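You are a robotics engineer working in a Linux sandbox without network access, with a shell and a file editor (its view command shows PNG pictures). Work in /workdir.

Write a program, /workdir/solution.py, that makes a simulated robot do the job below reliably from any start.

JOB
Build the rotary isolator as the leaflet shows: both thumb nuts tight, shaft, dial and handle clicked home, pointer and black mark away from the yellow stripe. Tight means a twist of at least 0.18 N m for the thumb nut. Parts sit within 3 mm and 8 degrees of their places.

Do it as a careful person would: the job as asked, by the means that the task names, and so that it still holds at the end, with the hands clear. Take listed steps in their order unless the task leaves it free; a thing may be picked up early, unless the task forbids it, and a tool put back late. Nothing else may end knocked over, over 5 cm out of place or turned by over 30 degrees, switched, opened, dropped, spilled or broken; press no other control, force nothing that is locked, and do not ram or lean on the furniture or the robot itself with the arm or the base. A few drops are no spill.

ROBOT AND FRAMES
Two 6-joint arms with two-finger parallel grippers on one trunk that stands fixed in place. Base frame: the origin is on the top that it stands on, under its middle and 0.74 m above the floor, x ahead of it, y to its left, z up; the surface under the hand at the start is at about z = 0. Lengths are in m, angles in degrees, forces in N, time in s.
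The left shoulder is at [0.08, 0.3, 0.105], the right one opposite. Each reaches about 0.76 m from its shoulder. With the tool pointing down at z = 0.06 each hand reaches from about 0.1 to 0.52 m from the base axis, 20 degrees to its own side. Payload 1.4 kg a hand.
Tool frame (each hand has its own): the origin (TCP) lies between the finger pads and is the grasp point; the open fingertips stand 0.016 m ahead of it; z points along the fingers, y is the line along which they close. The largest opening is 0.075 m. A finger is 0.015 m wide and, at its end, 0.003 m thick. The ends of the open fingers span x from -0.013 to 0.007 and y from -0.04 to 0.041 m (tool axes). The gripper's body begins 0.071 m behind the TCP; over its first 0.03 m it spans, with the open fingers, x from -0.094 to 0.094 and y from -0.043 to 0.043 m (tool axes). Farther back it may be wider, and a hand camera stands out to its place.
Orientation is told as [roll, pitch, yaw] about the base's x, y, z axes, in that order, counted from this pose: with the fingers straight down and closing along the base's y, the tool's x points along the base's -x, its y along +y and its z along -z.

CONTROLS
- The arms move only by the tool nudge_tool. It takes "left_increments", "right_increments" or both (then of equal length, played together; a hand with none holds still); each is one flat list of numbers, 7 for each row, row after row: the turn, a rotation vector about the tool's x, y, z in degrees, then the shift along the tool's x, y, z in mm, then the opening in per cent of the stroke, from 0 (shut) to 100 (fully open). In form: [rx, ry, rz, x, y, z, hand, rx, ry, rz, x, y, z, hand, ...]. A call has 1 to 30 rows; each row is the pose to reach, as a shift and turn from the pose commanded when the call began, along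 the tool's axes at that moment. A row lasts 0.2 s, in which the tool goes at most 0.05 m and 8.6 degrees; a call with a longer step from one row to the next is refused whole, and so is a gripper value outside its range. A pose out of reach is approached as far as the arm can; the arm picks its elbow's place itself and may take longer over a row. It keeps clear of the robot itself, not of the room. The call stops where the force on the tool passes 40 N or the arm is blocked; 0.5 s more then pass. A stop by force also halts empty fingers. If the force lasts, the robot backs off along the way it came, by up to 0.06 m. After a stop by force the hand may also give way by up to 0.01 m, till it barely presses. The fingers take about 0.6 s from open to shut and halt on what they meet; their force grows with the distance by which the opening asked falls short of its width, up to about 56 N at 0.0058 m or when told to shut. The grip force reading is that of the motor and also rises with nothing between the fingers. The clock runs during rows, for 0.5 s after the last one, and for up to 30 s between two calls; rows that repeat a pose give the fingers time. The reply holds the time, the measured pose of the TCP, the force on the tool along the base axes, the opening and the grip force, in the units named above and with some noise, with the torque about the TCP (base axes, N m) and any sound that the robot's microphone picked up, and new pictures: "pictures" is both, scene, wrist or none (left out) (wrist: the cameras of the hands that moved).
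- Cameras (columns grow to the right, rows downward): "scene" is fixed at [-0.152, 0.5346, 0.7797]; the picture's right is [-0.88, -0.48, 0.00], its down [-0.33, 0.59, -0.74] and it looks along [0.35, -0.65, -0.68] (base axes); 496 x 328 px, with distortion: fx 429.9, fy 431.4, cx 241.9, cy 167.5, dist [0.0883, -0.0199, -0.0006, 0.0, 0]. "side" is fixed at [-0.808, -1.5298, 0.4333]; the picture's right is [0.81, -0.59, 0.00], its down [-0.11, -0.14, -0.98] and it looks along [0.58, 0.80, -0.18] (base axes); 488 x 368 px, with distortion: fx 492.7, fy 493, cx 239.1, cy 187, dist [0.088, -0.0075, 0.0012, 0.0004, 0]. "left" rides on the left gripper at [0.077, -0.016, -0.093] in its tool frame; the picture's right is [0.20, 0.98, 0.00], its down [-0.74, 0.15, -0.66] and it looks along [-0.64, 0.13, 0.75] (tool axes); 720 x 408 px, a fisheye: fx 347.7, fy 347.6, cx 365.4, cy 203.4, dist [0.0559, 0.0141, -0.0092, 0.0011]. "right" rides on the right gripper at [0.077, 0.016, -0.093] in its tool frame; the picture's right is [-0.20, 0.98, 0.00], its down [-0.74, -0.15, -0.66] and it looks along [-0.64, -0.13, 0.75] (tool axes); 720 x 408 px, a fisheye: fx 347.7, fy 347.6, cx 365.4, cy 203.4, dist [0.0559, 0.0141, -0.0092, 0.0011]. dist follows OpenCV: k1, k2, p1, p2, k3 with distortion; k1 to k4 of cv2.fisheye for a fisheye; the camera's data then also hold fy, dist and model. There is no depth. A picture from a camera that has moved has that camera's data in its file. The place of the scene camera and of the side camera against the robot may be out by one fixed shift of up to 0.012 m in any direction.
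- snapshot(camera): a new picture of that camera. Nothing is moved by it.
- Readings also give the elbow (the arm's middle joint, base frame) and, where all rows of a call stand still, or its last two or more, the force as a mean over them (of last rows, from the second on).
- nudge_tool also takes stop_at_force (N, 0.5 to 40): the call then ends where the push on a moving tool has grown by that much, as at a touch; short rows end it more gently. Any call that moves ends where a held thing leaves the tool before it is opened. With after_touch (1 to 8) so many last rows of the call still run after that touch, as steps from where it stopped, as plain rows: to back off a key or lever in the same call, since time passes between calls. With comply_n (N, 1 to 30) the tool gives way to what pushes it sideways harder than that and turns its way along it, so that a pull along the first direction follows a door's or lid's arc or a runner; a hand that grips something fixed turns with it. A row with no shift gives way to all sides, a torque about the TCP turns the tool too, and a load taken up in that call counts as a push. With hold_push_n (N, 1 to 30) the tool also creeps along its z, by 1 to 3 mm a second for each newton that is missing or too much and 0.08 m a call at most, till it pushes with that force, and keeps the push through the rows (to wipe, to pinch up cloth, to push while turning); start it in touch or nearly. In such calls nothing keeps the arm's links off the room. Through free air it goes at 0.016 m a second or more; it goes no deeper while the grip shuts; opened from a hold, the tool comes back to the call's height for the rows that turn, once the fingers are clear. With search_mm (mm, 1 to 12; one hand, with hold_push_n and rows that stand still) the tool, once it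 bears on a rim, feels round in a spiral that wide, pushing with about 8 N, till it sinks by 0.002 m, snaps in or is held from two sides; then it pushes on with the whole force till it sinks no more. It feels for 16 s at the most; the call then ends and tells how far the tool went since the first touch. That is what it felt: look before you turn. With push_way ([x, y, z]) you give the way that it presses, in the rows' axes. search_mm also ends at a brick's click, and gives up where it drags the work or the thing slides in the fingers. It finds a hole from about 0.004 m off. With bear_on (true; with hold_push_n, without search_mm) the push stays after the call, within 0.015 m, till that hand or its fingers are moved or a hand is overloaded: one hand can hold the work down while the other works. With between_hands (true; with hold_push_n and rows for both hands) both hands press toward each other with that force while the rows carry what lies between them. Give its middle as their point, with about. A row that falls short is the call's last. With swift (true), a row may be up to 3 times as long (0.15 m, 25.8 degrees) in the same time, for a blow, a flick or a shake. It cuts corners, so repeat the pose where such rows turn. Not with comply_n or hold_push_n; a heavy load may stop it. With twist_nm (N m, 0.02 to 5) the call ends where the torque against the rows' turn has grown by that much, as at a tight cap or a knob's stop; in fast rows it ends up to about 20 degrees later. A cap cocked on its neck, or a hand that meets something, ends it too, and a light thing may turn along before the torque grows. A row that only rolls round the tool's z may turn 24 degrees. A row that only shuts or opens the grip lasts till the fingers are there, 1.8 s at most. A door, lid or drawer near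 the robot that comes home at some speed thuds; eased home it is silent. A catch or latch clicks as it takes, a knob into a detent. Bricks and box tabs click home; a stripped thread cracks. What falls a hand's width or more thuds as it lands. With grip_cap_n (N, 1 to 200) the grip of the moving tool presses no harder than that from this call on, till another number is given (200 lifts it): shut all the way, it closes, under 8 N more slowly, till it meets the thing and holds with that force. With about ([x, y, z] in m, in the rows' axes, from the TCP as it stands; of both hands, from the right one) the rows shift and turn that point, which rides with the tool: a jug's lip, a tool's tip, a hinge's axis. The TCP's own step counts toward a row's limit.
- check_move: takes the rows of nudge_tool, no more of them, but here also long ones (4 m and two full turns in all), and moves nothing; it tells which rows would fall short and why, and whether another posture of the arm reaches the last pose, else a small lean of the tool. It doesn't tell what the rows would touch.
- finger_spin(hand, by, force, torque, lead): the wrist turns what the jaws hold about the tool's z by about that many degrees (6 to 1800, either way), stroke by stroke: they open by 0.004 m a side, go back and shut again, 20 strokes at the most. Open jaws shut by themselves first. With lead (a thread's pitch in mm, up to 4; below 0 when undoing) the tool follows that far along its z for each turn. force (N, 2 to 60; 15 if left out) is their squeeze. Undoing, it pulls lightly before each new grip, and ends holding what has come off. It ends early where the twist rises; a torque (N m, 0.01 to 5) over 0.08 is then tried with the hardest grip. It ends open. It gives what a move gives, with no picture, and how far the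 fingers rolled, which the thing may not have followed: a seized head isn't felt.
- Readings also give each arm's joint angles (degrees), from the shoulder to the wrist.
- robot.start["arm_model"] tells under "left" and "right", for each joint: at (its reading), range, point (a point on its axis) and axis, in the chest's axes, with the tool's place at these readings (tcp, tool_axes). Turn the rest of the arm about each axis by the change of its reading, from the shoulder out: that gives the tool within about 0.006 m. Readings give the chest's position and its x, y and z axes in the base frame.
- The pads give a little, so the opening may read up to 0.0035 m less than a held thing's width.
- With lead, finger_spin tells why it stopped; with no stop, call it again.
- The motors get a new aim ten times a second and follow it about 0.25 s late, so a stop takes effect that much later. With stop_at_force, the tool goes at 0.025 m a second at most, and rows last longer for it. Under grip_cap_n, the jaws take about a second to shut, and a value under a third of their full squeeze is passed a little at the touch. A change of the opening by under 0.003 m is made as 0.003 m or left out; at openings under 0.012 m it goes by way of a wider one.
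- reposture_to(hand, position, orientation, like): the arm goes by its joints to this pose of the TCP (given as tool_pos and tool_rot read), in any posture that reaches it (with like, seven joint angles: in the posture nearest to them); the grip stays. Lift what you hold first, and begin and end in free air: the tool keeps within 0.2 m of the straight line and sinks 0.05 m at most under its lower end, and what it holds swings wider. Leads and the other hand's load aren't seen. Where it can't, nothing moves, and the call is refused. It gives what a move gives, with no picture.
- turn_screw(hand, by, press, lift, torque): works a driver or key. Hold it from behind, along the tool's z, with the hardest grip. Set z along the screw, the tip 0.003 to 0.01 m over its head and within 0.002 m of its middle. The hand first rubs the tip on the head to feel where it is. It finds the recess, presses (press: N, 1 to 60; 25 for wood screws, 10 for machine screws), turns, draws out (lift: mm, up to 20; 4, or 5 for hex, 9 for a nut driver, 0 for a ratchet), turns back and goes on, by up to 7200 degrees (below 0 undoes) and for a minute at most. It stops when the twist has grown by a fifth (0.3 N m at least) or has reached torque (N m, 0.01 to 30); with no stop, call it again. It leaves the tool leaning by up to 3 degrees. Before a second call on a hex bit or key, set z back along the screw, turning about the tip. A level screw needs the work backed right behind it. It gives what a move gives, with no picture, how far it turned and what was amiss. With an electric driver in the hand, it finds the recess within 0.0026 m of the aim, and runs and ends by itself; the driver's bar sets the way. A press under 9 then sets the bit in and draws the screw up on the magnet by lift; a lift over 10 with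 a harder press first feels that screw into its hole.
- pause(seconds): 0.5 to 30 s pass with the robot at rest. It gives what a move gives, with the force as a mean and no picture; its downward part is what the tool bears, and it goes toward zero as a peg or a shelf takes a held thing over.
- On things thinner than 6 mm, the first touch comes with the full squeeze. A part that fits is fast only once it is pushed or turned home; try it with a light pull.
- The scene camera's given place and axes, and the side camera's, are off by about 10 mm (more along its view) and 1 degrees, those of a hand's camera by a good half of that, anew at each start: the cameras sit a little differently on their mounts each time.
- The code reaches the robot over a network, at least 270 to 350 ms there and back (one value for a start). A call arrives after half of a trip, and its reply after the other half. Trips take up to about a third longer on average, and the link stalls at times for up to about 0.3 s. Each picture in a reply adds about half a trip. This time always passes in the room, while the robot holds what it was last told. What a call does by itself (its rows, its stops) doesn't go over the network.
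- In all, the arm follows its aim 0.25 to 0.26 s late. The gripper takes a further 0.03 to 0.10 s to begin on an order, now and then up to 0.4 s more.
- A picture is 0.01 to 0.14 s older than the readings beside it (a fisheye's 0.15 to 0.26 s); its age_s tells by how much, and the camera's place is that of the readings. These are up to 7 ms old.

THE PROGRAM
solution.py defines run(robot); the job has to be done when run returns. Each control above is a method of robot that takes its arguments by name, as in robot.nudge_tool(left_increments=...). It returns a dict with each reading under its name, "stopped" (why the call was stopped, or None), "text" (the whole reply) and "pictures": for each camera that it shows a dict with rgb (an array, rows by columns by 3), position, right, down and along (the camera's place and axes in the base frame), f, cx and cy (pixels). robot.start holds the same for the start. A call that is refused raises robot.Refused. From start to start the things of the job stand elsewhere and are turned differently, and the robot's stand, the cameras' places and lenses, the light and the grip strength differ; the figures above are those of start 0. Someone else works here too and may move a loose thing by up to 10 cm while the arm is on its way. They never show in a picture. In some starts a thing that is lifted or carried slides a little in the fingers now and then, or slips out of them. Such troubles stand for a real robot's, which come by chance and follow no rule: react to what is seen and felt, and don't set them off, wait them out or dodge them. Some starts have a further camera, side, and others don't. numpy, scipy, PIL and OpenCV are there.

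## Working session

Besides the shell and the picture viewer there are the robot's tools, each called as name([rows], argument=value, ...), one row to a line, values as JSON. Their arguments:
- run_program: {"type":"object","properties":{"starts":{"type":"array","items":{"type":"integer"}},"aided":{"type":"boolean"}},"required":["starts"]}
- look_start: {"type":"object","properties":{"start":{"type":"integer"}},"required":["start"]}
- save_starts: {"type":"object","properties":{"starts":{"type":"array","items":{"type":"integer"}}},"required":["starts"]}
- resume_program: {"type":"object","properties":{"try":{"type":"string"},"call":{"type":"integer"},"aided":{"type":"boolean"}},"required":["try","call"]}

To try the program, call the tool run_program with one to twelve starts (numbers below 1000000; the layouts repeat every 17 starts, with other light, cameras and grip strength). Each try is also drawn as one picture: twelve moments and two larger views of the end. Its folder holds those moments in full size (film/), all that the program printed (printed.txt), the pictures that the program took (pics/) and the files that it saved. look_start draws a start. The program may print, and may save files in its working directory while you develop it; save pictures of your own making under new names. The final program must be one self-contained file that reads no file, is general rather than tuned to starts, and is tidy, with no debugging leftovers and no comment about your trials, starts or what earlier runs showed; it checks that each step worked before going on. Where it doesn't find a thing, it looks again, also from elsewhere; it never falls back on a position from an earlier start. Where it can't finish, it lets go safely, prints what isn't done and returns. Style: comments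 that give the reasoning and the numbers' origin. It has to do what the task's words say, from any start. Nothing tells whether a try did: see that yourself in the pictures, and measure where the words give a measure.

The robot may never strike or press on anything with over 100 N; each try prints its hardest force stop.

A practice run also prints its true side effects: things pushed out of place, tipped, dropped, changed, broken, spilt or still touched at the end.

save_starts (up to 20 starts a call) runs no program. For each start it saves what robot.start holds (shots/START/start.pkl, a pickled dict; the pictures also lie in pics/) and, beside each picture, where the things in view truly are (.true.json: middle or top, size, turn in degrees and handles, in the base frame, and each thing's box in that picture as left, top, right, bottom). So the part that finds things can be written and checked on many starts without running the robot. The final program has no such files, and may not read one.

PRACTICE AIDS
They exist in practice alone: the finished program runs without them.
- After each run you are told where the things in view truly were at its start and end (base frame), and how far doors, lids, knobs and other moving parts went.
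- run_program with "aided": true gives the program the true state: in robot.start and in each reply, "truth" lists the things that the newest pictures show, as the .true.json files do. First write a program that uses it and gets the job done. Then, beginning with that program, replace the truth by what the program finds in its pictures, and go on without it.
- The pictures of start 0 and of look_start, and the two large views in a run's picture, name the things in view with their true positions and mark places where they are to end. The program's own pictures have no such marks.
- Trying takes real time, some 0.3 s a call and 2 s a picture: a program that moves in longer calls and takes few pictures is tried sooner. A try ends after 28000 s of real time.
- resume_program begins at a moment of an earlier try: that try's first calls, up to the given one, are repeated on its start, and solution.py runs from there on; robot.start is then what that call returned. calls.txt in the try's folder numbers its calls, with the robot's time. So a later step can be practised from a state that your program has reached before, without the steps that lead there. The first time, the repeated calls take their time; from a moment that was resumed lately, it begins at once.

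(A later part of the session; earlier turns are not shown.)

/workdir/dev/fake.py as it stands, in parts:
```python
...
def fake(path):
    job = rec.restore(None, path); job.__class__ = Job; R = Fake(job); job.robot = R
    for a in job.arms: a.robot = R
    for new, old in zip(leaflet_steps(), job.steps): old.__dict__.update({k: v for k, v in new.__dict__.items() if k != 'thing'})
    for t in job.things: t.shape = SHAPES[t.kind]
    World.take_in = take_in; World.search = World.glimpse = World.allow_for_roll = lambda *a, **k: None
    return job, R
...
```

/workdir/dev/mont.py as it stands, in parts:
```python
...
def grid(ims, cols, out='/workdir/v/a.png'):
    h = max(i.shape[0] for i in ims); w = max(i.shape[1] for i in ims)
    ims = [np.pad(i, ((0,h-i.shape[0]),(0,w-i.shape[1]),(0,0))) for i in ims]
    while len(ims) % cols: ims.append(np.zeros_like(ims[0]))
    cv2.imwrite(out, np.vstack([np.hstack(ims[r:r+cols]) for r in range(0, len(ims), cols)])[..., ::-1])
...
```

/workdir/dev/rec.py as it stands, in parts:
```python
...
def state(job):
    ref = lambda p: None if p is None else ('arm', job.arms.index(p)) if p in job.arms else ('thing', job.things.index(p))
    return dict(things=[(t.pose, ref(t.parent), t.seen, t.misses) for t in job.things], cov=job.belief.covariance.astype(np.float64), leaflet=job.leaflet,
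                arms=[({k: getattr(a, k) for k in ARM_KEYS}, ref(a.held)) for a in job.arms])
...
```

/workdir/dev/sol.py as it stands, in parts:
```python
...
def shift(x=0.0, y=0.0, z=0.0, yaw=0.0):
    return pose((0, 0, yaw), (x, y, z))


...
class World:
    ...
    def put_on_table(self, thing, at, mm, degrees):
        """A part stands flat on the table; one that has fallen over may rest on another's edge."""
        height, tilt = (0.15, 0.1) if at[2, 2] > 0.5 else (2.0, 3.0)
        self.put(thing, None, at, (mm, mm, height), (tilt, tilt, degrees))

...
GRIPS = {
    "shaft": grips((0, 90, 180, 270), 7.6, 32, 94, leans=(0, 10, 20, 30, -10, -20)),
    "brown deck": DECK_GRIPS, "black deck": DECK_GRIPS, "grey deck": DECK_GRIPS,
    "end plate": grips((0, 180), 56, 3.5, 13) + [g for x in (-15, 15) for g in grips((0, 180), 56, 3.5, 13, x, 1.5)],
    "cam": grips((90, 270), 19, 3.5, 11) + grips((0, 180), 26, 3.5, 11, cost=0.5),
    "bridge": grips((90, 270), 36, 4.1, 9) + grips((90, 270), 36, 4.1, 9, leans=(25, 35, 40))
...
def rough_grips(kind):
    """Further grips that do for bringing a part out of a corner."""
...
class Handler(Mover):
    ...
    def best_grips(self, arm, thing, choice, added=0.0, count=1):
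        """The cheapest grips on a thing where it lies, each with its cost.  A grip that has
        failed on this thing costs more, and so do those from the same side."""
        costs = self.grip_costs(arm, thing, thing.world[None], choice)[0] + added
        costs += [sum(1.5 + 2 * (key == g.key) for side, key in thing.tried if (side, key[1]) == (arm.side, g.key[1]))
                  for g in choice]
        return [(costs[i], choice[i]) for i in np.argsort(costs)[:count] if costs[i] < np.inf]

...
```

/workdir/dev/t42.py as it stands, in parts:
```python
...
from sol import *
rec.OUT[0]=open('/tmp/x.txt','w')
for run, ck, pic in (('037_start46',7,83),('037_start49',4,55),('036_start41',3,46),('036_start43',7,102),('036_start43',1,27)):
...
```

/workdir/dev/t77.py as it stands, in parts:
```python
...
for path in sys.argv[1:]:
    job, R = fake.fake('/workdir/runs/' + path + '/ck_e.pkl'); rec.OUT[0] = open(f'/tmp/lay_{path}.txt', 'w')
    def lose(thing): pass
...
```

run_program(starts=[126,127,128,129,130,132,133,134,135,136,137,138])

```text
start 126: the program ran to its end; ended at 1475 s after 752 calls; force stops 0; side effects: none; picture: runs/051_start126/film.png
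truly, at the start (base frame, m): contact deck middle [0.527, 0.104, 0.008], turned 105.0 degrees; contact bridge middle [0.211, -0.32, 0.005], turned -127.0 degrees; switch cam middle [0.188, 0.0, 0.006], turned 91.0 degrees; contact deck middle [0.388, 0.139, 0.008], turned -75.0 degrees; contact bridge middle [0.286, -0.261, 0.005], turned 107.0 degrees; switch cam middle [0.34, -0.566, 0.006], turned -112.0 degrees; contact deck middle [0.232, 0.194, 0.008], turned -117.0 degrees; switch cam middle [0.2, -0.178, 0.006], turned -55.0 degrees; end plate middle [0.387, 0.017, 0.007], turned -49.0 degrees; square shaft middle [0.243, -0.041, 0.047], turned -63.0 degrees; thumb nut middle [0.342, -0.494, 0.007], turned -170.0 degrees; thumb nut middle [0.357, -0.403, 0.007], turned 139.0 degrees; dial plate middle [0.165, -0.082, 0.012], turned -125.0 degrees; switch handle middle [0.226, -0.42, 0.015], turned -74.0 degrees; leaflet middle [0.585, -0.227, 0.133], turned -99.0 degrees; isolator base middle [0.295, -0.15, 0.042], turned -90.0 degrees
truly, at the end (base frame, m): contact deck middle [0.297, -0.149, 0.024], turned -92.0 degrees; contact bridge middle [0.276, -0.149, 0.041], turned -91.0 degrees; switch cam middle [0.297, -0.149, 0.041], turned 89.0 degrees; contact deck middle [0.297, -0.149, 0.04], turned -91.0 degrees; contact bridge middle [0.276, -0.148, 0.025], turned -92.0 degrees; switch cam middle [0.297, -0.149, 0.057], turned -91.0 degrees; contact deck middle [0.297, -0.149, 0.056], turned -91.0 degrees; switch cam middle [0.297, -0.149, 0.025], turned -91.0 degrees; end plate middle [0.297, -0.15, 0.07], turned 89.0 degrees; square shaft middle [0.297, -0.149, 0.057], turned -91.0 degrees; thumb nut middle [0.296, -0.187, 0.076], turned 159.0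 degrees; thumb nut middle [0.297, -0.111, 0.076], turned -55.0 degrees; dial plate middle [0.297, -0.149, 0.083], turned -91.0 degrees; switch handle middle [0.297, -0.149, 0.109], turned -91.0 degrees; leaflet middle [0.585, -0.227, 0.133], turned -99.0 degrees; isolator base middle [0.297, -0.149, 0.042], turned -91.0 degrees
bridge: the right arm finds no free way
bridge: the right arm finds no free way
bridge: the right arm finds no free way
The isolator is built.

start 127: the program ran to its end; ended at 1596 s after 764 calls; force stops 0; side effects: none; picture: runs/051_start127/film.png
truly, at the start (base frame, m): contact deck middle [0.175, 0.112, 0.008], turned -40.0 degrees; contact bridge middle [0.136, -0.456, 0.005], turned 64.0 degrees; switch cam middle [0.232, -0.48, 0.006], turned -7.0 degrees; contact deck middle [0.344, 0.061, 0.008], turned -32.0 degrees; contact bridge middle [0.413, -0.357, 0.005], turned 131.0 degrees; switch cam middle [0.202, -0.202, 0.006], turned -48.0 degrees; contact deck middle [0.309, 0.207, 0.008], turned 92.0 degrees; contact bridge middle [0.233, -0.28, 0.005], turned 18.0 degrees; switch cam middle [0.142, -0.214, 0.006], turned 173.0 degrees; end plate middle [0.12, -0.035, 0.007], turned -138.0 degrees; square shaft middle [0.249, 0.002, 0.047], turned -93.0 degrees; thumb nut middle [0.223, -0.531, 0.007], turned 78.0 degrees; thumb nut middle [0.411, -0.121, 0.007], turned 45.0 degrees; dial plate middle [0.263, -0.343, 0.012], turned 84.0 degrees; switch handle middle [0.395, -0.432, 0.015], turned 86.0 degrees; isolator base middle [0.295, -0.15, 0.042], turned -90.0 degrees
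truly, at the end (base frame, m): contact deck middle [0.297, -0.148, 0.024], turned -91.0 degrees; contact bridge middle [0.276, -0.148, 0.057], turned 89.0 degrees; switch cam middle [0.297, -0.148, 0.057], turned 88.0 degrees; contact deck middle [0.297, -0.149, 0.04], turned -91.0 degrees; contact bridge middle [0.277, -0.148, 0.041], turned 89.0 degrees; switch cam middle [0.297, -0.148, 0.025], turned 88.0 degrees; contact deck middle [0.296, -0.149, 0.056], turned -91.0 degrees; contact bridge middle [0.276, -0.148, 0.025], turned 89.0 degrees; switch cam middle [0.297, -0.148, 0.041], turned -92.0 degrees; end plate middle [0.297, -0.149, 0.07], turned -91.0 degrees; square shaft middle [0.296, -0.149, 0.057], turned -92.0 degrees; thumb nut middle [0.296, -0.186, 0.076], turned -74.0 degrees; thumb nut middle [0.297, -0.111, 0.076], turned -24.0 degrees; dial plate middle [0.296, -0.149, 0.083], turned -91.0 degrees; switch handle middle [0.297, -0.149, 0.109], turned -92.0 degrees; isolator base middle [0.296, -0.149, 0.042], turned -91.0 degrees
black deck: the fingers don't get down round the black deck
cam: the right arm was stopped: stopped in row 6 (right hand): the held thing left the tool; the commanded pose is now the measured one
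nut: the nut is no longer where it was seen
dial: the fingers don't get down round the dial
The isolator is built.

start 128: the program ran to its end; ended at 1447 s after 717 calls; force stops 0; side effects: none; picture: runs/051_start128/film.png
truly, at the start (base frame, m): contact deck middle [0.378, -0.006, 0.008], turned 10.0 degrees; contact bridge middle [0.399, -0.145, 0.005], turned 129.0 degrees; switch cam middle [0.411, -0.376, 0.006], turned 174.0 degrees; contact deck middle [0.17, -0.11, 0.008], turned -134.0 degrees; contact bridge middle [0.399, -0.309, 0.005], turned 66.0 degrees; switch cam middle [0.263, -0.406, 0.006], turned -73.0 degrees; contact deck middle [0.143, 0.059, 0.008], turned 89.0 degrees; contact bridge middle [0.242, -0.355, 0.005], turned -106.0 degrees; switch cam middle [0.349, -0.441, 0.006], turned -99.0 degrees; end plate middle [0.302, 0.209, 0.007], turned 140.0 degrees; square shaft middle [0.277, -0.025, 0.047], turned -114.0 degrees; thumb nut middle [0.335, -0.332, 0.007], turned -24.0 degrees; thumb nut middle [0.306, -0.554, 0.007], turned -122.0 degrees; dial plate middle [0.186, -0.422, 0.012], turned 101.0 degrees; switch handle middle [0.151, -0.281, 0.015], turned -119.0 degrees; isolator base middle [0.295, -0.15, 0.042], turned -90.0 degrees
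truly, at the end (base frame, m): contact deck middle [0.297, -0.148, 0.024], turned -93.0 degrees; contact bridge middle [0.277, -0.147, 0.025], turned -93.0 degrees; switch cam middle [0.297, -0.148, 0.025], turned -94.0 degrees; contact deck middle [0.297, -0.148, 0.04], turned -93.0 degrees; contact bridge middle [0.277, -0.147, 0.041], turned 87.0 degrees; switch cam middle [0.297, -0.148, 0.041], turned -94.0 degrees; contact deck middle [0.297, -0.147, 0.056], turned -93.0 degrees; contact bridge middle [0.277, -0.146, 0.057], turned -93.0 degrees; switch cam middle [0.297, -0.148, 0.057], turned -94.0 degrees; end plate middle [0.297, -0.148, 0.07], turned -93.0 degrees; square shaft middle [0.297, -0.148, 0.057], turned 86.0 degrees; thumb nut middle [0.299, -0.11, 0.076], turned 124.0 degrees; thumb nut middle [0.295, -0.186, 0.076], turned 121.0 degrees; dial plate middle [0.297, -0.148, 0.083], turned -94.0 degrees; switch handle middle [0.297, -0.148, 0.109], turned -92.0 degrees; isolator base middle [0.297, -0.148, 0.042], turned -93.0 degrees
The isolator is built.

start 129: the program ran to its end; ended at 1693 s after 812 calls; force stops 0; side effects: none; picture: runs/051_start129/film.png
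truly, at the start (base frame, m): contact deck middle [0.042, 0.156, 0.008], turned 161.0 degrees; contact bridge middle [0.211, -0.403, 0.005], turned 53.0 degrees; switch cam middle [0.184, 0.013, 0.006], turned 94.0 degrees; contact deck middle [0.103, -0.097, 0.008], turned -4.0 degrees; contact bridge middle [0.025, -0.501, 0.005], turned -116.0 degrees; switch cam middle [0.397, -0.194, 0.006], turned 88.0 degrees; contact deck middle [0.317, 0.008, 0.008], turned -52.0 degrees; contact bridge middle [0.327, -0.442, 0.005], turned 144.0 degrees; switch cam middle [0.209, -0.342, 0.006], turned 98.0 degrees; end plate middle [0.373, 0.123, 0.007], turned -157.0 degrees; square shaft middle [0.326, -0.118, 0.047], turned -77.0 degrees; thumb nut middle [0.144, -0.229, 0.007], turned -54.0 degrees; thumb nut middle [0.319, -0.328, 0.007], turned 153.0 degrees; dial plate middle [0.236, -0.273, 0.012], turned 74.0 degrees; switch handle middle [0.13, -0.375, 0.015], turned 80.0 degrees; leaflet middle [0.532, -0.154, 0.133], turned -93.0 degrees
truly, at the end (base frame, m): contact deck middle [0.254, -0.15, 0.024], turned -89.0 degrees; contact bridge middle [0.234, -0.15, 0.025], turned -89.0 degrees; switch cam middle [0.255, -0.15, 0.041], turned 91.0 degrees; contact deck middle [0.255, -0.149, 0.04], turned -89.0 degrees; contact bridge middle [0.233, -0.15, 0.057], turned -89.0 degrees; switch cam middle [0.254, -0.15, 0.025], turned 91.0 degrees; contact deck middle [0.254, -0.15, 0.056], turned -89.0 degrees; contact bridge middle [0.234, -0.149, 0.041], turned -89.0 degrees; switch cam middle [0.255, -0.15, 0.057], turned -89.0 degrees; end plate middle [0.255, -0.149, 0.07], turned -89.0 degrees; square shaft middle [0.254, -0.15, 0.057], turned 91.0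 degrees; thumb nut middle [0.254, -0.112, 0.076], turned -29.0 degrees; thumb nut middle [0.255, -0.188, 0.076], turned -51.0 degrees; dial plate middle [0.254, -0.15, 0.083], turned -89.0 degrees; switch handle middle [0.255, -0.15, 0.109], turned -89.0 degrees; isolator base middle [0.254, -0.15, 0.042], turned -89.0 degrees
shaft: the shaft does not click home
shaft: the shaft does not click home
shaft: the shaft does not click home
dial: the dial does not click home
dial: the dial does not click home
The isolator is built.

start 130: the program ran to its end; ended at 1925 s after 966 calls; force stops 0; side effects: none; picture: runs/051_start130/film.png
truly, at the start (base frame, m): contact deck middle [0.159, -0.047, 0.008], turned 29.0 degrees; contact bridge middle [0.349, -0.307, 0.005], turned 81.0 degrees; switch cam middle [0.136, -0.505, 0.006], turned -77.0 degrees; contact deck middle [0.113, 0.09, 0.008], turned 167.0 degrees; contact bridge middle [0.073, -0.171, 0.005], turned -80.0 degrees; switch cam middle [0.395, -0.145, 0.006], turned -80.0 degrees; contact deck middle [0.261, 0.245, 0.008], turned 37.0 degrees; contact bridge middle [0.397, -0.227, 0.005], turned -76.0 degrees; switch cam middle [0.316, -0.02, 0.006], turned 118.0 degrees; end plate middle [0.391, 0.148, 0.007], turned -13.0 degrees; square shaft middle [0.362, -0.046, 0.047], turned -104.0 degrees; thumb nut middle [0.328, -0.509, 0.007], turned 3.0 degrees; thumb nut middle [0.385, -0.316, 0.007], turned 180.0 degrees; dial plate middle [0.182, -0.353, 0.012], turned -8.0 degrees; switch handle middle [0.256, -0.346, 0.015], turned -140.0 degrees; leaflet middle [0.561, -0.16, 0.133], turned -90.0 degrees
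truly, at the end (base frame, m): contact deck middle [0.294, -0.146, 0.024], turned -93.0 degrees; contact bridge middle [0.273, -0.145, 0.041], turned 87.0 degrees; switch cam middle [0.293, -0.146, 0.057], turned 87.0 degrees; contact deck middle [0.293, -0.146, 0.04], turned -93.0 degrees; contact bridge middle [0.273, -0.145, 0.057], turned 87.0 degrees; switch cam middle [0.294, -0.146, 0.025], turned -93.0 degrees; contact deck middle [0.293, -0.146, 0.056], turned -93.0 degrees; contact bridge middle [0.273, -0.145, 0.025], turned -93.0 degrees; switch cam middle [0.293, -0.146, 0.041], turned 87.0 degrees; end plate middle [0.293, -0.147, 0.07], turned 87.0 degrees; square shaft middle [0.293, -0.146, 0.057], turned -93.0 degrees; thumb nut middle [0.291, -0.184, 0.076], turned -120.0 degrees; thumb nut middle [0.295, -0.108, 0.076], turned -29.0 degrees; dial plate middle [0.293, -0.146, 0.083], turned -93.0 degrees; switch handle middle [0.294, -0.146, 0.109], turned -93.0 degrees; leaflet middle [0.561, -0.16, 0.133], turned -90.0 degrees
bridge: the bridge does not go into its slot
bridge: the bridge does not go into its slot
bridge: the bridge does not go into its slot
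bridge: the bridge can't be taken from this side
bridge: the right arm finds no free way
The isolator is built.

start 132: the program ran to its end; ended at 1484 s after 710 calls; force stops 0; side effects: none; picture: runs/051_start132/film.png
truly, at the start (base frame, m): contact deck middle [0.344, -0.036, 0.008], turned 107.0 degrees; contact bridge middle [0.258, -0.41, 0.005], turned -18.0 degrees; switch cam middle [0.27, -0.486, 0.006], turned 150.0 degrees; contact deck middle [0.422, 0.131, 0.008], turned 97.0 degrees; contact bridge middle [0.134, -0.344, 0.005], turned -58.0 degrees; switch cam middle [0.181, -0.273, 0.006], turned -82.0 degrees; contact deck middle [0.258, 0.111, 0.008], turned -34.0 degrees; contact bridge middle [0.264, -0.311, 0.005], turned -115.0 degrees; switch cam middle [0.249, -0.363, 0.006], turned -82.0 degrees; end plate middle [0.135, -0.179, 0.007], turned -75.0 degrees; square shaft middle [0.276, -0.088, 0.047], turned -83.0 degrees; thumb nut middle [0.319, -0.604, 0.007], turned 18.0 degrees; thumb nut middle [0.306, -0.34, 0.007], turned -89.0 degrees; dial plate middle [0.412, -0.147, 0.012], turned -94.0 degrees; switch handle middle [0.157, -0.538, 0.015], turned 40.0 degrees; isolator base middle [0.295, -0.2, 0.042], turned -90.0 degrees
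truly, at the end (base frame, m): contact deck middle [0.298, -0.198, 0.024], turned -94.0 degrees; contact bridge middle [0.278, -0.195, 0.041], turned 87.0 degrees; switch cam middle [0.299, -0.197, 0.057], turned -93.0 degrees; contact deck middle [0.298, -0.197, 0.04], turned -93.0 degrees; contact bridge middle [0.278, -0.195, 0.057], turned 87.0 degrees; switch cam middle [0.298, -0.197, 0.025], turned 87.0 degrees; contact deck middle [0.299, -0.197, 0.056], turned -93.0 degrees; contact bridge middle [0.277, -0.196, 0.025], turned -94.0 degrees; switch cam middle [0.299, -0.198, 0.041], turned -94.0 degrees; end plate middle [0.299, -0.197, 0.07], turned -93.0 degrees; square shaft middle [0.298, -0.197, 0.057], turned -93.0 degrees; thumb nut middle [0.296, -0.235, 0.076], turned -124.0 degrees; thumb nut middle [0.301, -0.159, 0.076], turned -7.0 degrees; dial plate middle [0.298, -0.197, 0.083], turned -94.0 degrees; switch handle middle [0.299, -0.197, 0.109], turned -94.0 degrees; isolator base middle [0.298, -0.197, 0.042], turned -94.0 degrees
handle: the right arm was stopped: stopped in row 7 (right hand): the held thing left the tool; the commanded pose is now the measured one
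The isolator is built.

start 133: the program ran to its end; ended at 1082 s after 513 calls; force stops 0; side effects: none; picture: runs/051_start133/film.png
truly, at the start (base frame, m): contact deck middle [0.122, 0.148, 0.008], turned -103.0 degrees; contact bridge middle [0.3, -0.46, 0.005], turned -68.0 degrees; switch cam middle [0.169, -0.543, 0.006], turned -92.0 degrees; contact deck middle [0.264, 0.05, 0.008], turned 44.0 degrees; contact bridge middle [0.184, -0.181, 0.005], turned 85.0 degrees; switch cam middle [0.156, -0.11, 0.006], turned -178.0 degrees; contact deck middle [0.418, 0.167, 0.008], turned 17.0 degrees; contact bridge middle [0.337, -0.548, 0.005], turned 0.0 degrees; switch cam middle [0.111, -0.432, 0.006], turned -8.0 degrees; end plate middle [0.41, -0.111, 0.007], turned -104.0 degrees; square shaft middle [0.202, -0.059, 0.047], turned -79.0 degrees; thumb nut middle [0.35, -0.399, 0.007], turned 68.0 degrees; thumb nut middle [0.281, -0.602, 0.007], turned -55.0 degrees; dial plate middle [0.304, -0.285, 0.012], turned 91.0 degrees; switch handle middle [0.408, -0.221, 0.015], turned 121.0 degrees; isolator base middle [0.295, -0.15, 0.042], turned -90.0 degrees
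truly, at the end (base frame, m): contact deck middle [0.295, -0.147, 0.024], turned -92.0 degrees; contact bridge middle [0.275, -0.145, 0.041], turned -92.0 degrees; switch cam middle [0.295, -0.147, 0.057], turned -91.0 degrees; contact deck middle [0.296, -0.146, 0.04], turned -92.0 degrees; contact bridge middle [0.274, -0.146, 0.025], turned 88.0 degrees; switch cam middle [0.295, -0.147, 0.026], turned 88.0 degrees; contact deck middle [0.295, -0.147, 0.056], turned -93.0 degrees; contact bridge middle [0.275, -0.146, 0.057], turned 88.0 degrees; switch cam middle [0.295, -0.147, 0.041], turned 88.0 degrees; end plate middle [0.296, -0.147, 0.07], turned -92.0 degrees; square shaft middle [0.295, -0.147, 0.057], turned -92.0 degrees; thumb nut middle [0.297, -0.109, 0.076], turned -125.0 degrees; thumb nut middle [0.321, -0.642, 0.007], turned -44.0 degrees; dial plate middle [0.304, -0.285, 0.012], turned 91.0 degrees; switch handle middle [0.408, -0.221, 0.015], turned 121.0 degrees; isolator base middle [0.295, -0.147, 0.042], turned -92.0 degrees
nut: the nut is no longer where it was seen
nut: no hand can get at the nut
nut: no hand can get at the nut
nut: no hand can get at the nut
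nut: no hand can get at the nut
nut: no hand can get at the nut
nut: no hand can get at the nut
nut: no hand can get at the nut
nut: no hand can get at the nut
nut: no hand can get at the nut
nut: no hand can get at the nut
nut: no hand can get at the nut
nut: no hand can get at the nut
nut: no hand can get at the nut
nut: no hand can get at the nut
nut: no hand can get at the nut
Stopped, because 16 tries at the nut failed. Not done: nut, dial, handle.

start 134: the program ran to its end; ended at 1586 s after 781 calls; force stops 0; side effects: none; picture: runs/051_start134/film.png
truly, at the start (base frame, m): contact deck middle [0.46, 0.237, 0.008], turned -14.0 degrees; contact bridge middle [0.199, -0.142, 0.005], turned 37.0 degrees; switch cam middle [0.421, -0.126, 0.006], turned 31.0 degrees; contact deck middle [0.377, 0.386, 0.008], turned 159.0 degrees; contact bridge middle [0.301, -0.388, 0.005], turned 131.0 degrees; switch cam middle [0.251, 0.085, 0.006], turned 123.0 degrees; contact deck middle [0.152, -0.056, 0.008], turned -85.0 degrees; contact bridge middle [0.127, -0.358, 0.005], turned 66.0 degrees; switch cam middle [0.111, -0.175, 0.006], turned -113.0 degrees; end plate middle [0.145, 0.161, 0.007], turned 90.0 degrees; square shaft middle [0.374, -0.016, 0.047], turned -86.0 degrees; thumb nut middle [0.246, -0.228, 0.007], turned 165.0 degrees; thumb nut middle [0.265, -0.171, 0.007], turned -143.0 degrees; dial plate middle [0.358, -0.255, 0.012], turned 10.0 degrees; switch handle middle [0.211, -0.379, 0.015], turned 40.0 degrees; leaflet middle [0.562, -0.101, 0.133], turned -91.0 degrees
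truly, at the end (base frame, m): contact deck middle [0.285, -0.042, 0.024], turned -104.0 degrees; contact bridge middle [0.264, -0.036, 0.025], turned -104.0 degrees; switch cam middle [0.285, -0.041, 0.041], turned 75.0 degrees; contact deck middle [0.285, -0.041, 0.04], turned -104.0 degrees; contact bridge middle [0.265, -0.036, 0.041], turned 76.0 degrees; contact deck middle [0.285, -0.041, 0.056], turned -104.0 degrees; contact bridge middle [0.264, -0.036, 0.057], turned 76.0 degrees; end plate middle [0.285, -0.041, 0.07], turned 76.0 degrees; square shaft middle [0.285, -0.041, 0.057], turned -105.0 degrees; thumb nut middle [0.276, -0.078, 0.076], turned 169.0 degrees; thumb nut middle [0.294, -0.004, 0.076], turned -21.0 degrees; dial plate middle [0.285, -0.041, 0.083], turned -104.0 degrees; switch handle middle [0.286, -0.041, 0.109], turned -104.0 degrees; leaflet middle [0.562, -0.101, 0.133], turned -91.0 degrees; isolator base middle [0.285, -0.041, 0.042], turned -104.0 degrees
cam: the cam can't be taken from this side
cam: the cam can't be taken from this side
cam: the cam can't be taken from this side
The isolator is built.

start 135: the program ran to its end; ended at 1426 s after 705 calls; force stops 0; side effects: none; picture: runs/051_start135/film.png
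truly, at the start (base frame, m): contact deck middle [0.327, 0.076, 0.008], turned -97.0 degrees; contact bridge middle [0.184, -0.115, 0.005], turned 41.0 degrees; switch cam middle [0.37, -0.062, 0.006], turned 20.0 degrees; contact deck middle [0.086, 0.124, 0.008], turned -6.0 degrees; contact bridge middle [0.439, -0.443, 0.005], turned 145.0 degrees; switch cam middle [0.171, -0.267, 0.006], turned -17.0 degrees; contact deck middle [0.218, 0.173, 0.008], turned -13.0 degrees; contact bridge middle [0.25, -0.395, 0.005], turned -23.0 degrees; switch cam middle [0.4, -0.199, 0.006], turned 90.0 degrees; end plate middle [0.165, -0.028, 0.007], turned 74.0 degrees; square shaft middle [0.26, -0.039, 0.047], turned -103.0 degrees; thumb nut middle [0.331, -0.533, 0.007], turned -80.0 degrees; thumb nut middle [0.32, -0.411, 0.007], turned 151.0 degrees; dial plate middle [0.389, -0.278, 0.012], turned 78.0 degrees; switch handle middle [0.152, -0.195, 0.015], turned -95.0 degrees; leaflet middle [0.58, -0.213, 0.133], turned -89.0 degrees
truly, at the end (base frame, m): contact deck middle [0.292, -0.142, 0.024], turned -101.0 degrees; contact bridge middle [0.272, -0.137, 0.025], turned -101.0 degrees; switch cam middle [0.292, -0.141, 0.025], turned -102.0 degrees; contact deck middle [0.291, -0.141, 0.04], turned -101.0 degrees; contact bridge middle [0.271, -0.137, 0.057], turned -101.0 degrees; switch cam middle [0.292, -0.141, 0.057], turned -102.0 degrees; contact deck middle [0.291, -0.141, 0.056], turned -101.0 degrees; contact bridge middle [0.271, -0.137, 0.041], turned -101.0 degrees; switch cam middle [0.292, -0.141, 0.041], turned 78.0 degrees; end plate middle [0.292, -0.142, 0.07], turned 79.0 degrees; square shaft middle [0.291, -0.141, 0.057],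 turned -102.0 degrees; thumb nut middle [0.284, -0.179, 0.076], turned 164.0 degrees; thumb nut middle [0.299, -0.104, 0.076], turned -80.0 degrees; dial plate middle [0.292, -0.141, 0.083], turned -101.0 degrees; switch handle middle [0.292, -0.141, 0.109], turned -101.0 degrees; leaflet middle [0.58, -0.213, 0.133], turned -89.0 degrees
brown deck: the brown deck is no longer where it was seen
brown deck: the right arm is at the end of its reach
brown deck: the brown deck can't be made out in the fingers
brown deck: the brown deck can't be made out in the fingers
brown deck: the brown deck can't be made out in the fingers
The isolator is built.

start 136: the program ran to its end; ended at 1405 s after 657 calls; force stops 0; side effects: none; picture: runs/051_start136/film.png
truly, at the start (base frame, m): contact deck middle [0.058, -0.145, 0.008], turned -56.0 degrees; contact bridge middle [0.332, -0.11, 0.005], turned -144.0 degrees; switch cam middle [0.177, -0.389, 0.006], turned 169.0 degrees; contact deck middle [0.284, 0.037, 0.008], turned -104.0 degrees; contact bridge middle [0.356, -0.478, 0.005], turned 43.0 degrees; switch cam middle [0.239, -0.56, 0.006], turned -120.0 degrees; contact deck middle [0.216, 0.161, 0.008], turned -133.0 degrees; contact bridge middle [0.418, -0.435, 0.005], turned -26.0 degrees; switch cam middle [0.132, -0.459, 0.006], turned -84.0 degrees; end plate middle [0.144, 0.011, 0.007], turned 80.0 degrees; square shaft middle [0.213, -0.038, 0.047], turned -88.0 degrees; thumb nut middle [0.341, -0.171, 0.007], turned 25.0 degrees; thumb nut middle [0.346, -0.223, 0.007], turned 20.0 degrees; dial plate middle [0.255, -0.352, 0.012], turned 87.0 degrees; switch handle middle [0.273, -0.506, 0.015], turned 162.0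 degrees; isolator base middle [0.245, -0.2, 0.042], turned -90.0 degrees
truly, at the end (base frame, m): contact deck middle [0.245, -0.199, 0.024], turned -89.0 degrees; contact bridge middle [0.224, -0.199, 0.025], turned -89.0 degrees; switch cam middle [0.244, -0.2, 0.025], turned -89.0 degrees; contact deck middle [0.244, -0.199, 0.04], turned -89.0 degrees; contact bridge middle [0.224, -0.199, 0.057], turned 91.0 degrees; switch cam middle [0.244, -0.2, 0.057], turned -89.0 degrees; contact deck middle [0.245, -0.199, 0.056], turned -89.0 degrees; contact bridge middle [0.224, -0.199, 0.041], turned -89.0 degrees; switch cam middle [0.244, -0.199, 0.041], turned -89.0 degrees; end plate middle [0.245, -0.199, 0.07], turned 91.0 degrees; square shaft middle [0.244, -0.199, 0.057], turned -89.0 degrees; thumb nut middle [0.244, -0.161, 0.076], turned -5.0 degrees; thumb nut middle [0.245, -0.237, 0.076], turned 179.0 degrees; dial plate middle [0.244, -0.199, 0.083], turned -89.0 degrees; switch handle middle [0.245, -0.199, 0.109], turned -89.0 degrees; isolator base middle [0.244, -0.199, 0.042], turned -89.0 degrees
The isolator is built.

start 137: the program ran to its end; ended at 1614 s after 798 calls; force stops 0; side effects: none; picture: runs/051_start137/film.png
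truly, at the start (base frame, m): contact deck middle [0.194, 0.112, 0.008], turned -102.0 degrees; contact bridge middle [0.158, -0.168, 0.005], turned -44.0 degrees; switch cam middle [0.169, -0.092, 0.006], turned -11.0 degrees; contact deck middle [-0.006, -0.199, 0.008], turned 61.0 degrees; contact bridge middle [0.349, -0.411, 0.005], turned -92.0 degrees; switch cam middle [0.358, -0.302, 0.006], turned -78.0 degrees; contact deck middle [0.075, 0.069, 0.008], turned -65.0 degrees; contact bridge middle [0.246, -0.303, 0.005], turned -87.0 degrees; switch cam middle [0.479, -0.467, 0.006], turned -140.0 degrees; end plate middle [0.23, -0.034, 0.007], turned -15.0 degrees; square shaft middle [0.185, -0.245, 0.047], turned -10.0 degrees; thumb nut middle [0.534, -0.313, 0.007], turned 93.0 degrees; thumb nut middle [0.584, -0.367, 0.007], turned -135.0 degrees; dial plate middle [0.439, -0.259, 0.012], turned -12.0 degrees; switch handle middle [0.445, -0.593, 0.015], turned -141.0 degrees; isolator base middle [0.315, -0.18, 0.042], turned -45.0 degrees
truly, at the end (base frame, m): contact deck middle [0.318, -0.179, 0.024], turned -48.0 degrees; contact bridge middle [0.303, -0.192, 0.041], turned -48.0 degrees; switch cam middle [0.319, -0.179, 0.041], turned -48.0 degrees; contact deck middle [0.318, -0.179, 0.04], turned -48.0 degrees; contact bridge middle [0.304, -0.193, 0.057], turned -48.0 degrees; switch cam middle [0.319, -0.179, 0.025], turned -48.0 degrees; contact deck middle [0.319, -0.179, 0.056], turned -48.0 degrees; contact bridge middle [0.303, -0.192, 0.025], turned -48.0 degrees; switch cam middle [0.319, -0.179, 0.057], turned 132.0 degrees; end plate middle [0.319, -0.179, 0.07], turned 132.0 degrees; square shaft middle [0.319, -0.179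, 0.057], turned -48.0 degrees; thumb nut middle [0.293, -0.151, 0.076], turned 101.0 degrees; thumb nut middle [0.344, -0.207, 0.076], turned 146.0 degrees; dial plate middle [0.319, -0.179, 0.083], turned -48.0 degrees; switch handle middle [0.319, -0.179, 0.109], turned -47.0 degrees; isolator base middle [0.319, -0.179, 0.042], turned -48.0 degrees
bridge: the right arm was stopped: stopped in row 8 (right hand): the held thing left the tool; the commanded pose is now the measured one
black deck: the black deck can't be taken from this side
black deck: the black deck can't be taken from this side
black deck: the black deck can't be taken from this side
black deck: the black deck can't be taken from this side
grey deck: the grey deck can't be made out in the fingers
grey deck: the grey deck can't be made out in the fingers
grey deck: the grey deck can't be made out in the fingers
cam: the fingers don't get down round the cam
The isolator is built.

start 138: the program ran to its end; ended at 1660 s after 778 calls; force stops 0; side effects: none; picture: runs/051_start138/film.png
truly, at the start (base frame, m): contact deck middle [0.221, 0.074, 0.008], turned 133.0 degrees; contact bridge middle [0.216, -0.414, 0.005], turned 161.0 degrees; switch cam middle [0.405, -0.19, 0.006], turned -103.0 degrees; contact deck middle [0.358, -0.005, 0.008], turned -144.0 degrees; contact bridge middle [0.296, -0.477, 0.005], turned -156.0 degrees; switch cam middle [0.106, -0.2, 0.006], turned -140.0 degrees; contact deck middle [0.185, 0.213, 0.008], turned 38.0 degrees; contact bridge middle [0.253, -0.573, 0.005], turned -95.0 degrees; switch cam middle [0.145, -0.35, 0.006], turned -179.0 degrees; end plate middle [0.148, -0.105, 0.007], turned -103.0 degrees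; square shaft middle [0.222, -0.043, 0.047], turned -123.0 degrees; thumb nut middle [0.164, -0.564, 0.007], turned 39.0 degrees; thumb nut middle [0.412, -0.257, 0.007], turned 59.0 degrees; dial plate middle [0.291, -0.317, 0.012], turned -157.0 degrees; switch handle middle [0.405, -0.447, 0.015], turned 124.0 degrees; isolator base middle [0.295, -0.15, 0.042], turned -90.0 degrees
truly, at the end (base frame, m): contact deck middle [0.297, -0.148, 0.024], turned -92.0 degrees; contact bridge middle [0.276, -0.148, 0.025], turned -92.0 degrees; switch cam middle [0.297, -0.148, 0.025], turned -93.0 degrees; contact deck middle [0.296, -0.148, 0.04], turned -92.0 degrees; contact bridge middle [0.276, -0.147, 0.041], turned -92.0 degrees; switch cam middle [0.297, -0.148, 0.041], turned 87.0 degrees; contact deck middle [0.296, -0.148, 0.056], turned -92.0 degrees; contact bridge middle [0.276, -0.147, 0.057], turned -92.0 degrees; switch cam middle [0.297, -0.148, 0.057], turned 87.0 degrees; end plate middle [0.297, -0.149, 0.07], turned -92.0 degrees; square shaft middle [0.297, -0.148, 0.057], turned 87.0 degrees; thumb nut middle [0.296, -0.186, 0.076], turned -75.0 degrees; thumb nut middle [0.298, -0.11, 0.076], turned -167.0 degrees; dial plate middle [0.297, -0.148, 0.083], turned -92.0 degrees; switch handle middle [0.297, -0.148, 0.109], turned -92.0 degrees; isolator base middle [0.297, -0.148, 0.042], turned -92.0 degrees
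grey deck: the fingers don't get down round the grey deck
grey deck: the base can't be made out
grey deck: the base can't be made out
nut: the right arm was stopped: stopped in row 9 (right hand): the held thing left the tool; the commanded pose is now the measured one
The isolator is built.
```

View /workdir/runs/051_start133/film.png

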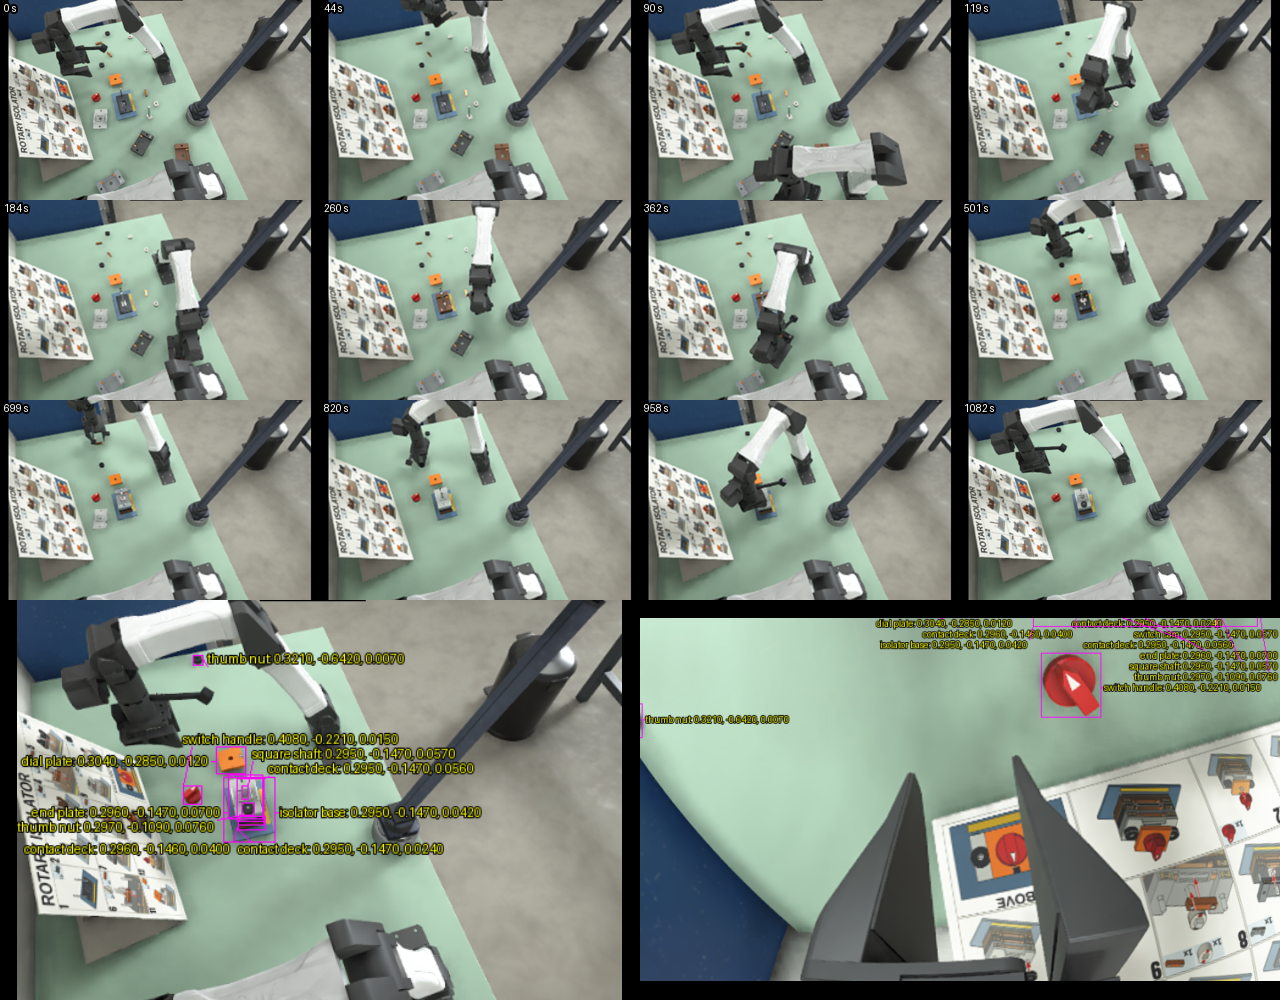

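```bash
cd /workdir/runs/051_start133; ls; ls pics | tail -12; tail -25 calls.txt | cut -c1-160
```

```text
calls.txt
film
film.png
pics
printed.txt
solution.py
549_right.json
549_right.png
553_right.json
553_right.png
556_right.json
556_right.png
560_right.json
560_right.png
562_right.json
562_right.png
564_right.json
564_right.png
489 984.7 s nudge_tool
490 986.9 s nudge_tool
491 989.9 s nudge_tool
492 991.6 s nudge_tool
493 993.9 s nudge_tool
494 996.9 s nudge_tool
495 998.6 s nudge_tool
496 1000.8 s nudge_tool
497 1003.9 s nudge_tool
498 1005.6 s nudge_tool
499 1009.8 s nudge_tool
500 1012.8 s nudge_tool
501 1014.5 s nudge_tool
502 1016.3 s nudge_tool
503 1018.5 s nudge_tool
504 1020.2 s nudge_tool
505 1027.5 s nudge_tool
506 1029.2 s nudge_tool
507 1031.2 s nudge_tool
508 1033.8 s check_move
509 1040.2 s nudge_tool
510 1040.9 s check_move
511 1047.3 s nudge_tool
512 1077.8 s check_move
513 1082.0 s nudge_tool
```

```bash
cd /workdir/dev; export OMP_NUM_THREADS=1; cat > t78.py <<'EOF'
import sys, time, rec, fake
from sol import *
np.set_printoptions(precision=2, suppress=True, linewidth=170)
for path in sys.argv[1:]:
    job, R = fake.fake('/workdir/runs/' + path + '/ck_e.pkl'); rec.OUT[0] = open('/tmp/x.txt', 'w')
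    thing = next(t for t in job.things if t.kind == 'nut'); arm = job.arms[0]
    for t in job.things:
        if t is not thing and t is not job.base: t.pose = None
    d = job.fences[:, :2] @ [321, -642] + job.fences[:, 2]
    print(path, np.c_[job.fences, d][np.argsort(-d)[:4]].tolist().__repr__()[:0], np.c_[job.fences, d][np.argsort(-d)[:4]].ravel())
    for y in (-600, -620, -642, -660, -680):
        job.put_on_table(thing, shift(321, y), 1, 1)
        print('  ', y, [(round(c, 1), g.key[:3]) for c, g in job.best_grips(arm, thing, GRIPS['nut'], count=2)], [(round(c, 1), g.key) for c, g in job.best_grips(arm, thing, rough_grips('nut'), count=1)])
EOF
ls -d ../runs/0[34]*_start* | awk -F_start '$2 % 17 == 14' | tr '\n' ' '; python t78.py 028_start31 2>&1 | cut -c1-200 | sed 's/np.float64//g'; sed -n 1,60p fake.py
```

```text
../runs/037_start48 ../runs/039_start48 028_start31  [  -0.02   -1.   -686.33  -49.35   -0.02   -1.   -686.05  -49.88   -0.     -1.   -697.    -55.      1.     -0.08 -780.12 -406.2 ]
   -600 [((1.6), (0.0, 90, 30)), ((1.7), (0.0, 240, -30))] [((3.5), (0, 90, 25, 0, 0, 0))]
   -620 [((2.0), (0.0, 90, 30)), ((2.6), (0.0, 240, -30))] [((4.1), (0, 240, -35, 0, 0, 0))]
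   -642 [] [((4.5), (0, 90, 42, 0, 0, 0))]
   -660 [] []
   -680 [] []
"""a kinematic stand-in for the robot with perfect sight, to test the planning from a checkpoint"""
import sys, time, pickle, traceback, rec, sol
from sol import *
class Fake:
    class Refused(Exception): pass
    def __init__(s, job): s.job = job; s.cmd = {}; s.calls = 0; s.pics = 0; s.rows = 0; s.log = []; s.base_calls = 0
    def check_move(s, **k): return {'text': 'every row is in reach'}
    def reply(s, a, T, q, width):
        p = a.side + '_'; j = np.zeros(7); j[JOINTS] = q / DEG
        return {p + 'tool_pos': T[:3, 3] / 1000, p + 'tool_rot': Rotation.from_matrix(T[:3, :3] @ FINGERS_DOWN).as_euler('xyz', degrees=True), p + 'joint angles': j,
                p + 'width': width / 1000, p + 'contact_force': [0, 0, 0], p + 'grip_force': 0, p + 'moment': [0, 0, 0], 'stopped': None, 'text': 'heard: snap', 'pictures': {a.side: None}}
    def nudge_tool(s, **k):
        a = s.job.arms['left_increments' in k]; r = np.array(k[a.side + '_increments']).reshape(-1, 7); s.calls += 1; s.rows += len(r); s.pics += 'pictures' in k
        assert len(r) <= 30
        d = np.diff(np.vstack([np.zeros(7), r]), axis=0)
        assert k.get("swift") and norm(d[:, :3]).max() < 25 or norm(d[:, 3:6]).max() <= 50 and np.where(norm(d[:, :2]) + norm(d[:, 3:5]) < 1e-2, norm(d[:, :3]) / 24, norm(d[:, :3]) / 8.6).max() <= 1, d
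        C = s.cmd.get(a.side, a.read); q = a.q
        for x in r: T = C @ pose(x[:3] * DEG, x[3:6]); q, m = a.descend_on(T, q, 6)
        s.cmd[a.side] = T; w = r[-1, 6] * 0.75
        if w == 0:
            if a.held: w = a.width
            else:
                tool = a.tool_at(q); t = min(s.job.found()[1:], key=lambda t: t.shape.distance(place(invert(t.world) @ tool, np.array([[0, 0, 14.]])))[0])
                w = 6.1 if t.kind == "shaft" else min(GRIPS[t.kind] + rough_grips(t.kind), key=lambda g: norm(untwist(invert(t.world @ g.tool) @ tool) * [1, 1, 1, 50, 50, 50])).width - 1.5
        out = s.reply(a, T, q, w)
        if 'twist_nm' in k and min(t.pose[2, 3] for t in s.job.things if t.kind == 'nut' and t.parent is s.job.base and norm(t.middle - a.tool[:3, 3]) < 30) < PLATE_TOP + 0.01: out['stopped'] = 'torque'
        return out
def take_in(self, arm, data): self.fits = {t: None for t in self.found()}
def fake(path):
    job = rec.restore(None, path); job.__class__ = Job; R = Fake(job); job.robot = R
    for a in job.arms: a.robot = R
    for new, old in zip(leaflet_steps(), job.steps): old.__dict__.update({k: v for k, v in new.__dict__.items() if k != 'thing'})
    for t in job.things: t.shape = SHAPES[t.kind]
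    World.take_in = take_in; World.search = World.glimpse = World.allow_for_roll = lambda *a, **k: None
    return job, R
if __name__ == '__main__':
  for path in sys.argv[1:]:
    job, R = fake('/workdir/runs/' + path); rec.OUT[0] = open('/tmp/fake_' + path.split('/')[0] + '.txt', 'w'); t0 = time.time(); out = []
    for step in job.steps[job.done:]:
        c = R.calls
        try: job.persist(step.kind, lambda: job.carry_out(step)); out.append(f'{step.kind[:5]}:{R.calls - c}')
        except Trouble as e: out.append(f'{step.kind} TROUBLE {e}'); break
    job.wind_up(); import resource
    print(resource.getrusage(0).ru_maxrss >> 10, 'MB', path, ' '.join(out), f'| {R.calls} calls {R.pics} pics {R.rows} rows {time.time() - t0:.0f} s')
```

```bash
cd /workdir/dev; python - <<'EOF'
import cv2, mont, glob
fs=sorted(glob.glob('/workdir/runs/051_start133/pics/*_right.png'))[-4:]
mont.grid([cv2.imread(f)[::-1,::-1,::-1].copy() for f in fs],2); print(fs)
EOF
```

```text
['/workdir/runs/051_start133/pics/556_right.png', '/workdir/runs/051_start133/pics/560_right.png', '/workdir/runs/051_start133/pics/562_right.png', '/workdir/runs/051_start133/pics/564_right.png']
```

View /workdir/v/a.png

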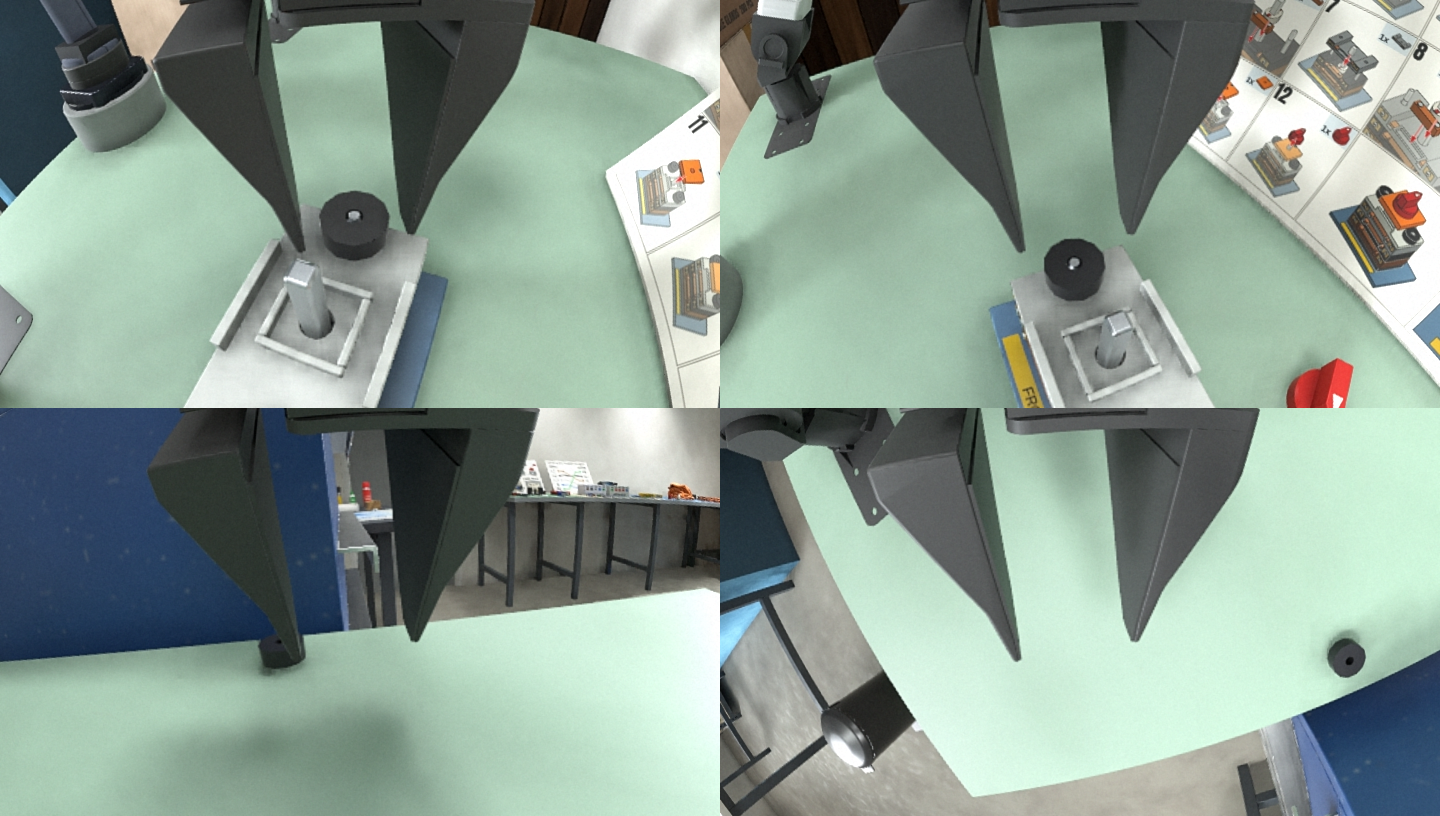

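```bash
cd /workdir/dev; export OMP_NUM_THREADS=1; head -30 walls.py; python - <<'EOF'
import cv2, mont, glob, numpy as np
ims=[]
for l in range(17):
    ds=[d for d in sorted(glob.glob('/workdir/runs/0[3-5]*_start*')) if int(d.split('start')[-1])%17==l and glob.glob(d+'/film/*')]
    f=sorted(glob.glob(ds[-1]+'/film/*'))[0]; im=cv2.resize(cv2.imread(f)[...,::-1],(372,246)).copy(); cv2.putText(im,str(l),(4,236),0,0.9,(255,0,0),2); ims.append(im)
mont.grid(ims,4)
EOF
ls ../shots | tr '\n' ' '; ls ../shots/*/pics/*side.png 2>/dev/null | wc -l
```

```text
import pickle,sys
L=pickle.load(open(f'../runs/{sys.argv[1]}/log.pkl','rb')); c=L[0][2]['clock']; last=None
tot=0; own=0
for n,k,o in L[1:]:
    w=o['wall'][1]-o['wall'][0]; tot+=w; own+=o['wall'][0]-last if last else 0; last=o['wall'][1]
    if len(sys.argv)>2: print(f"{n[:3]}{'P' if 'pictures' in k else ''} {w:.1f}/{o.get('clock',c)-c:.1f}",end=' | ')
    c=o.get('clock',c)
print('\nrobot',round(tot),'own',round(own),'sim',round(c-L[0][2]['clock']),'calls',len(L)-1)
0 1 10 11 12 13 14 15 16 2 3 4 5 6 7 8 9 17
```

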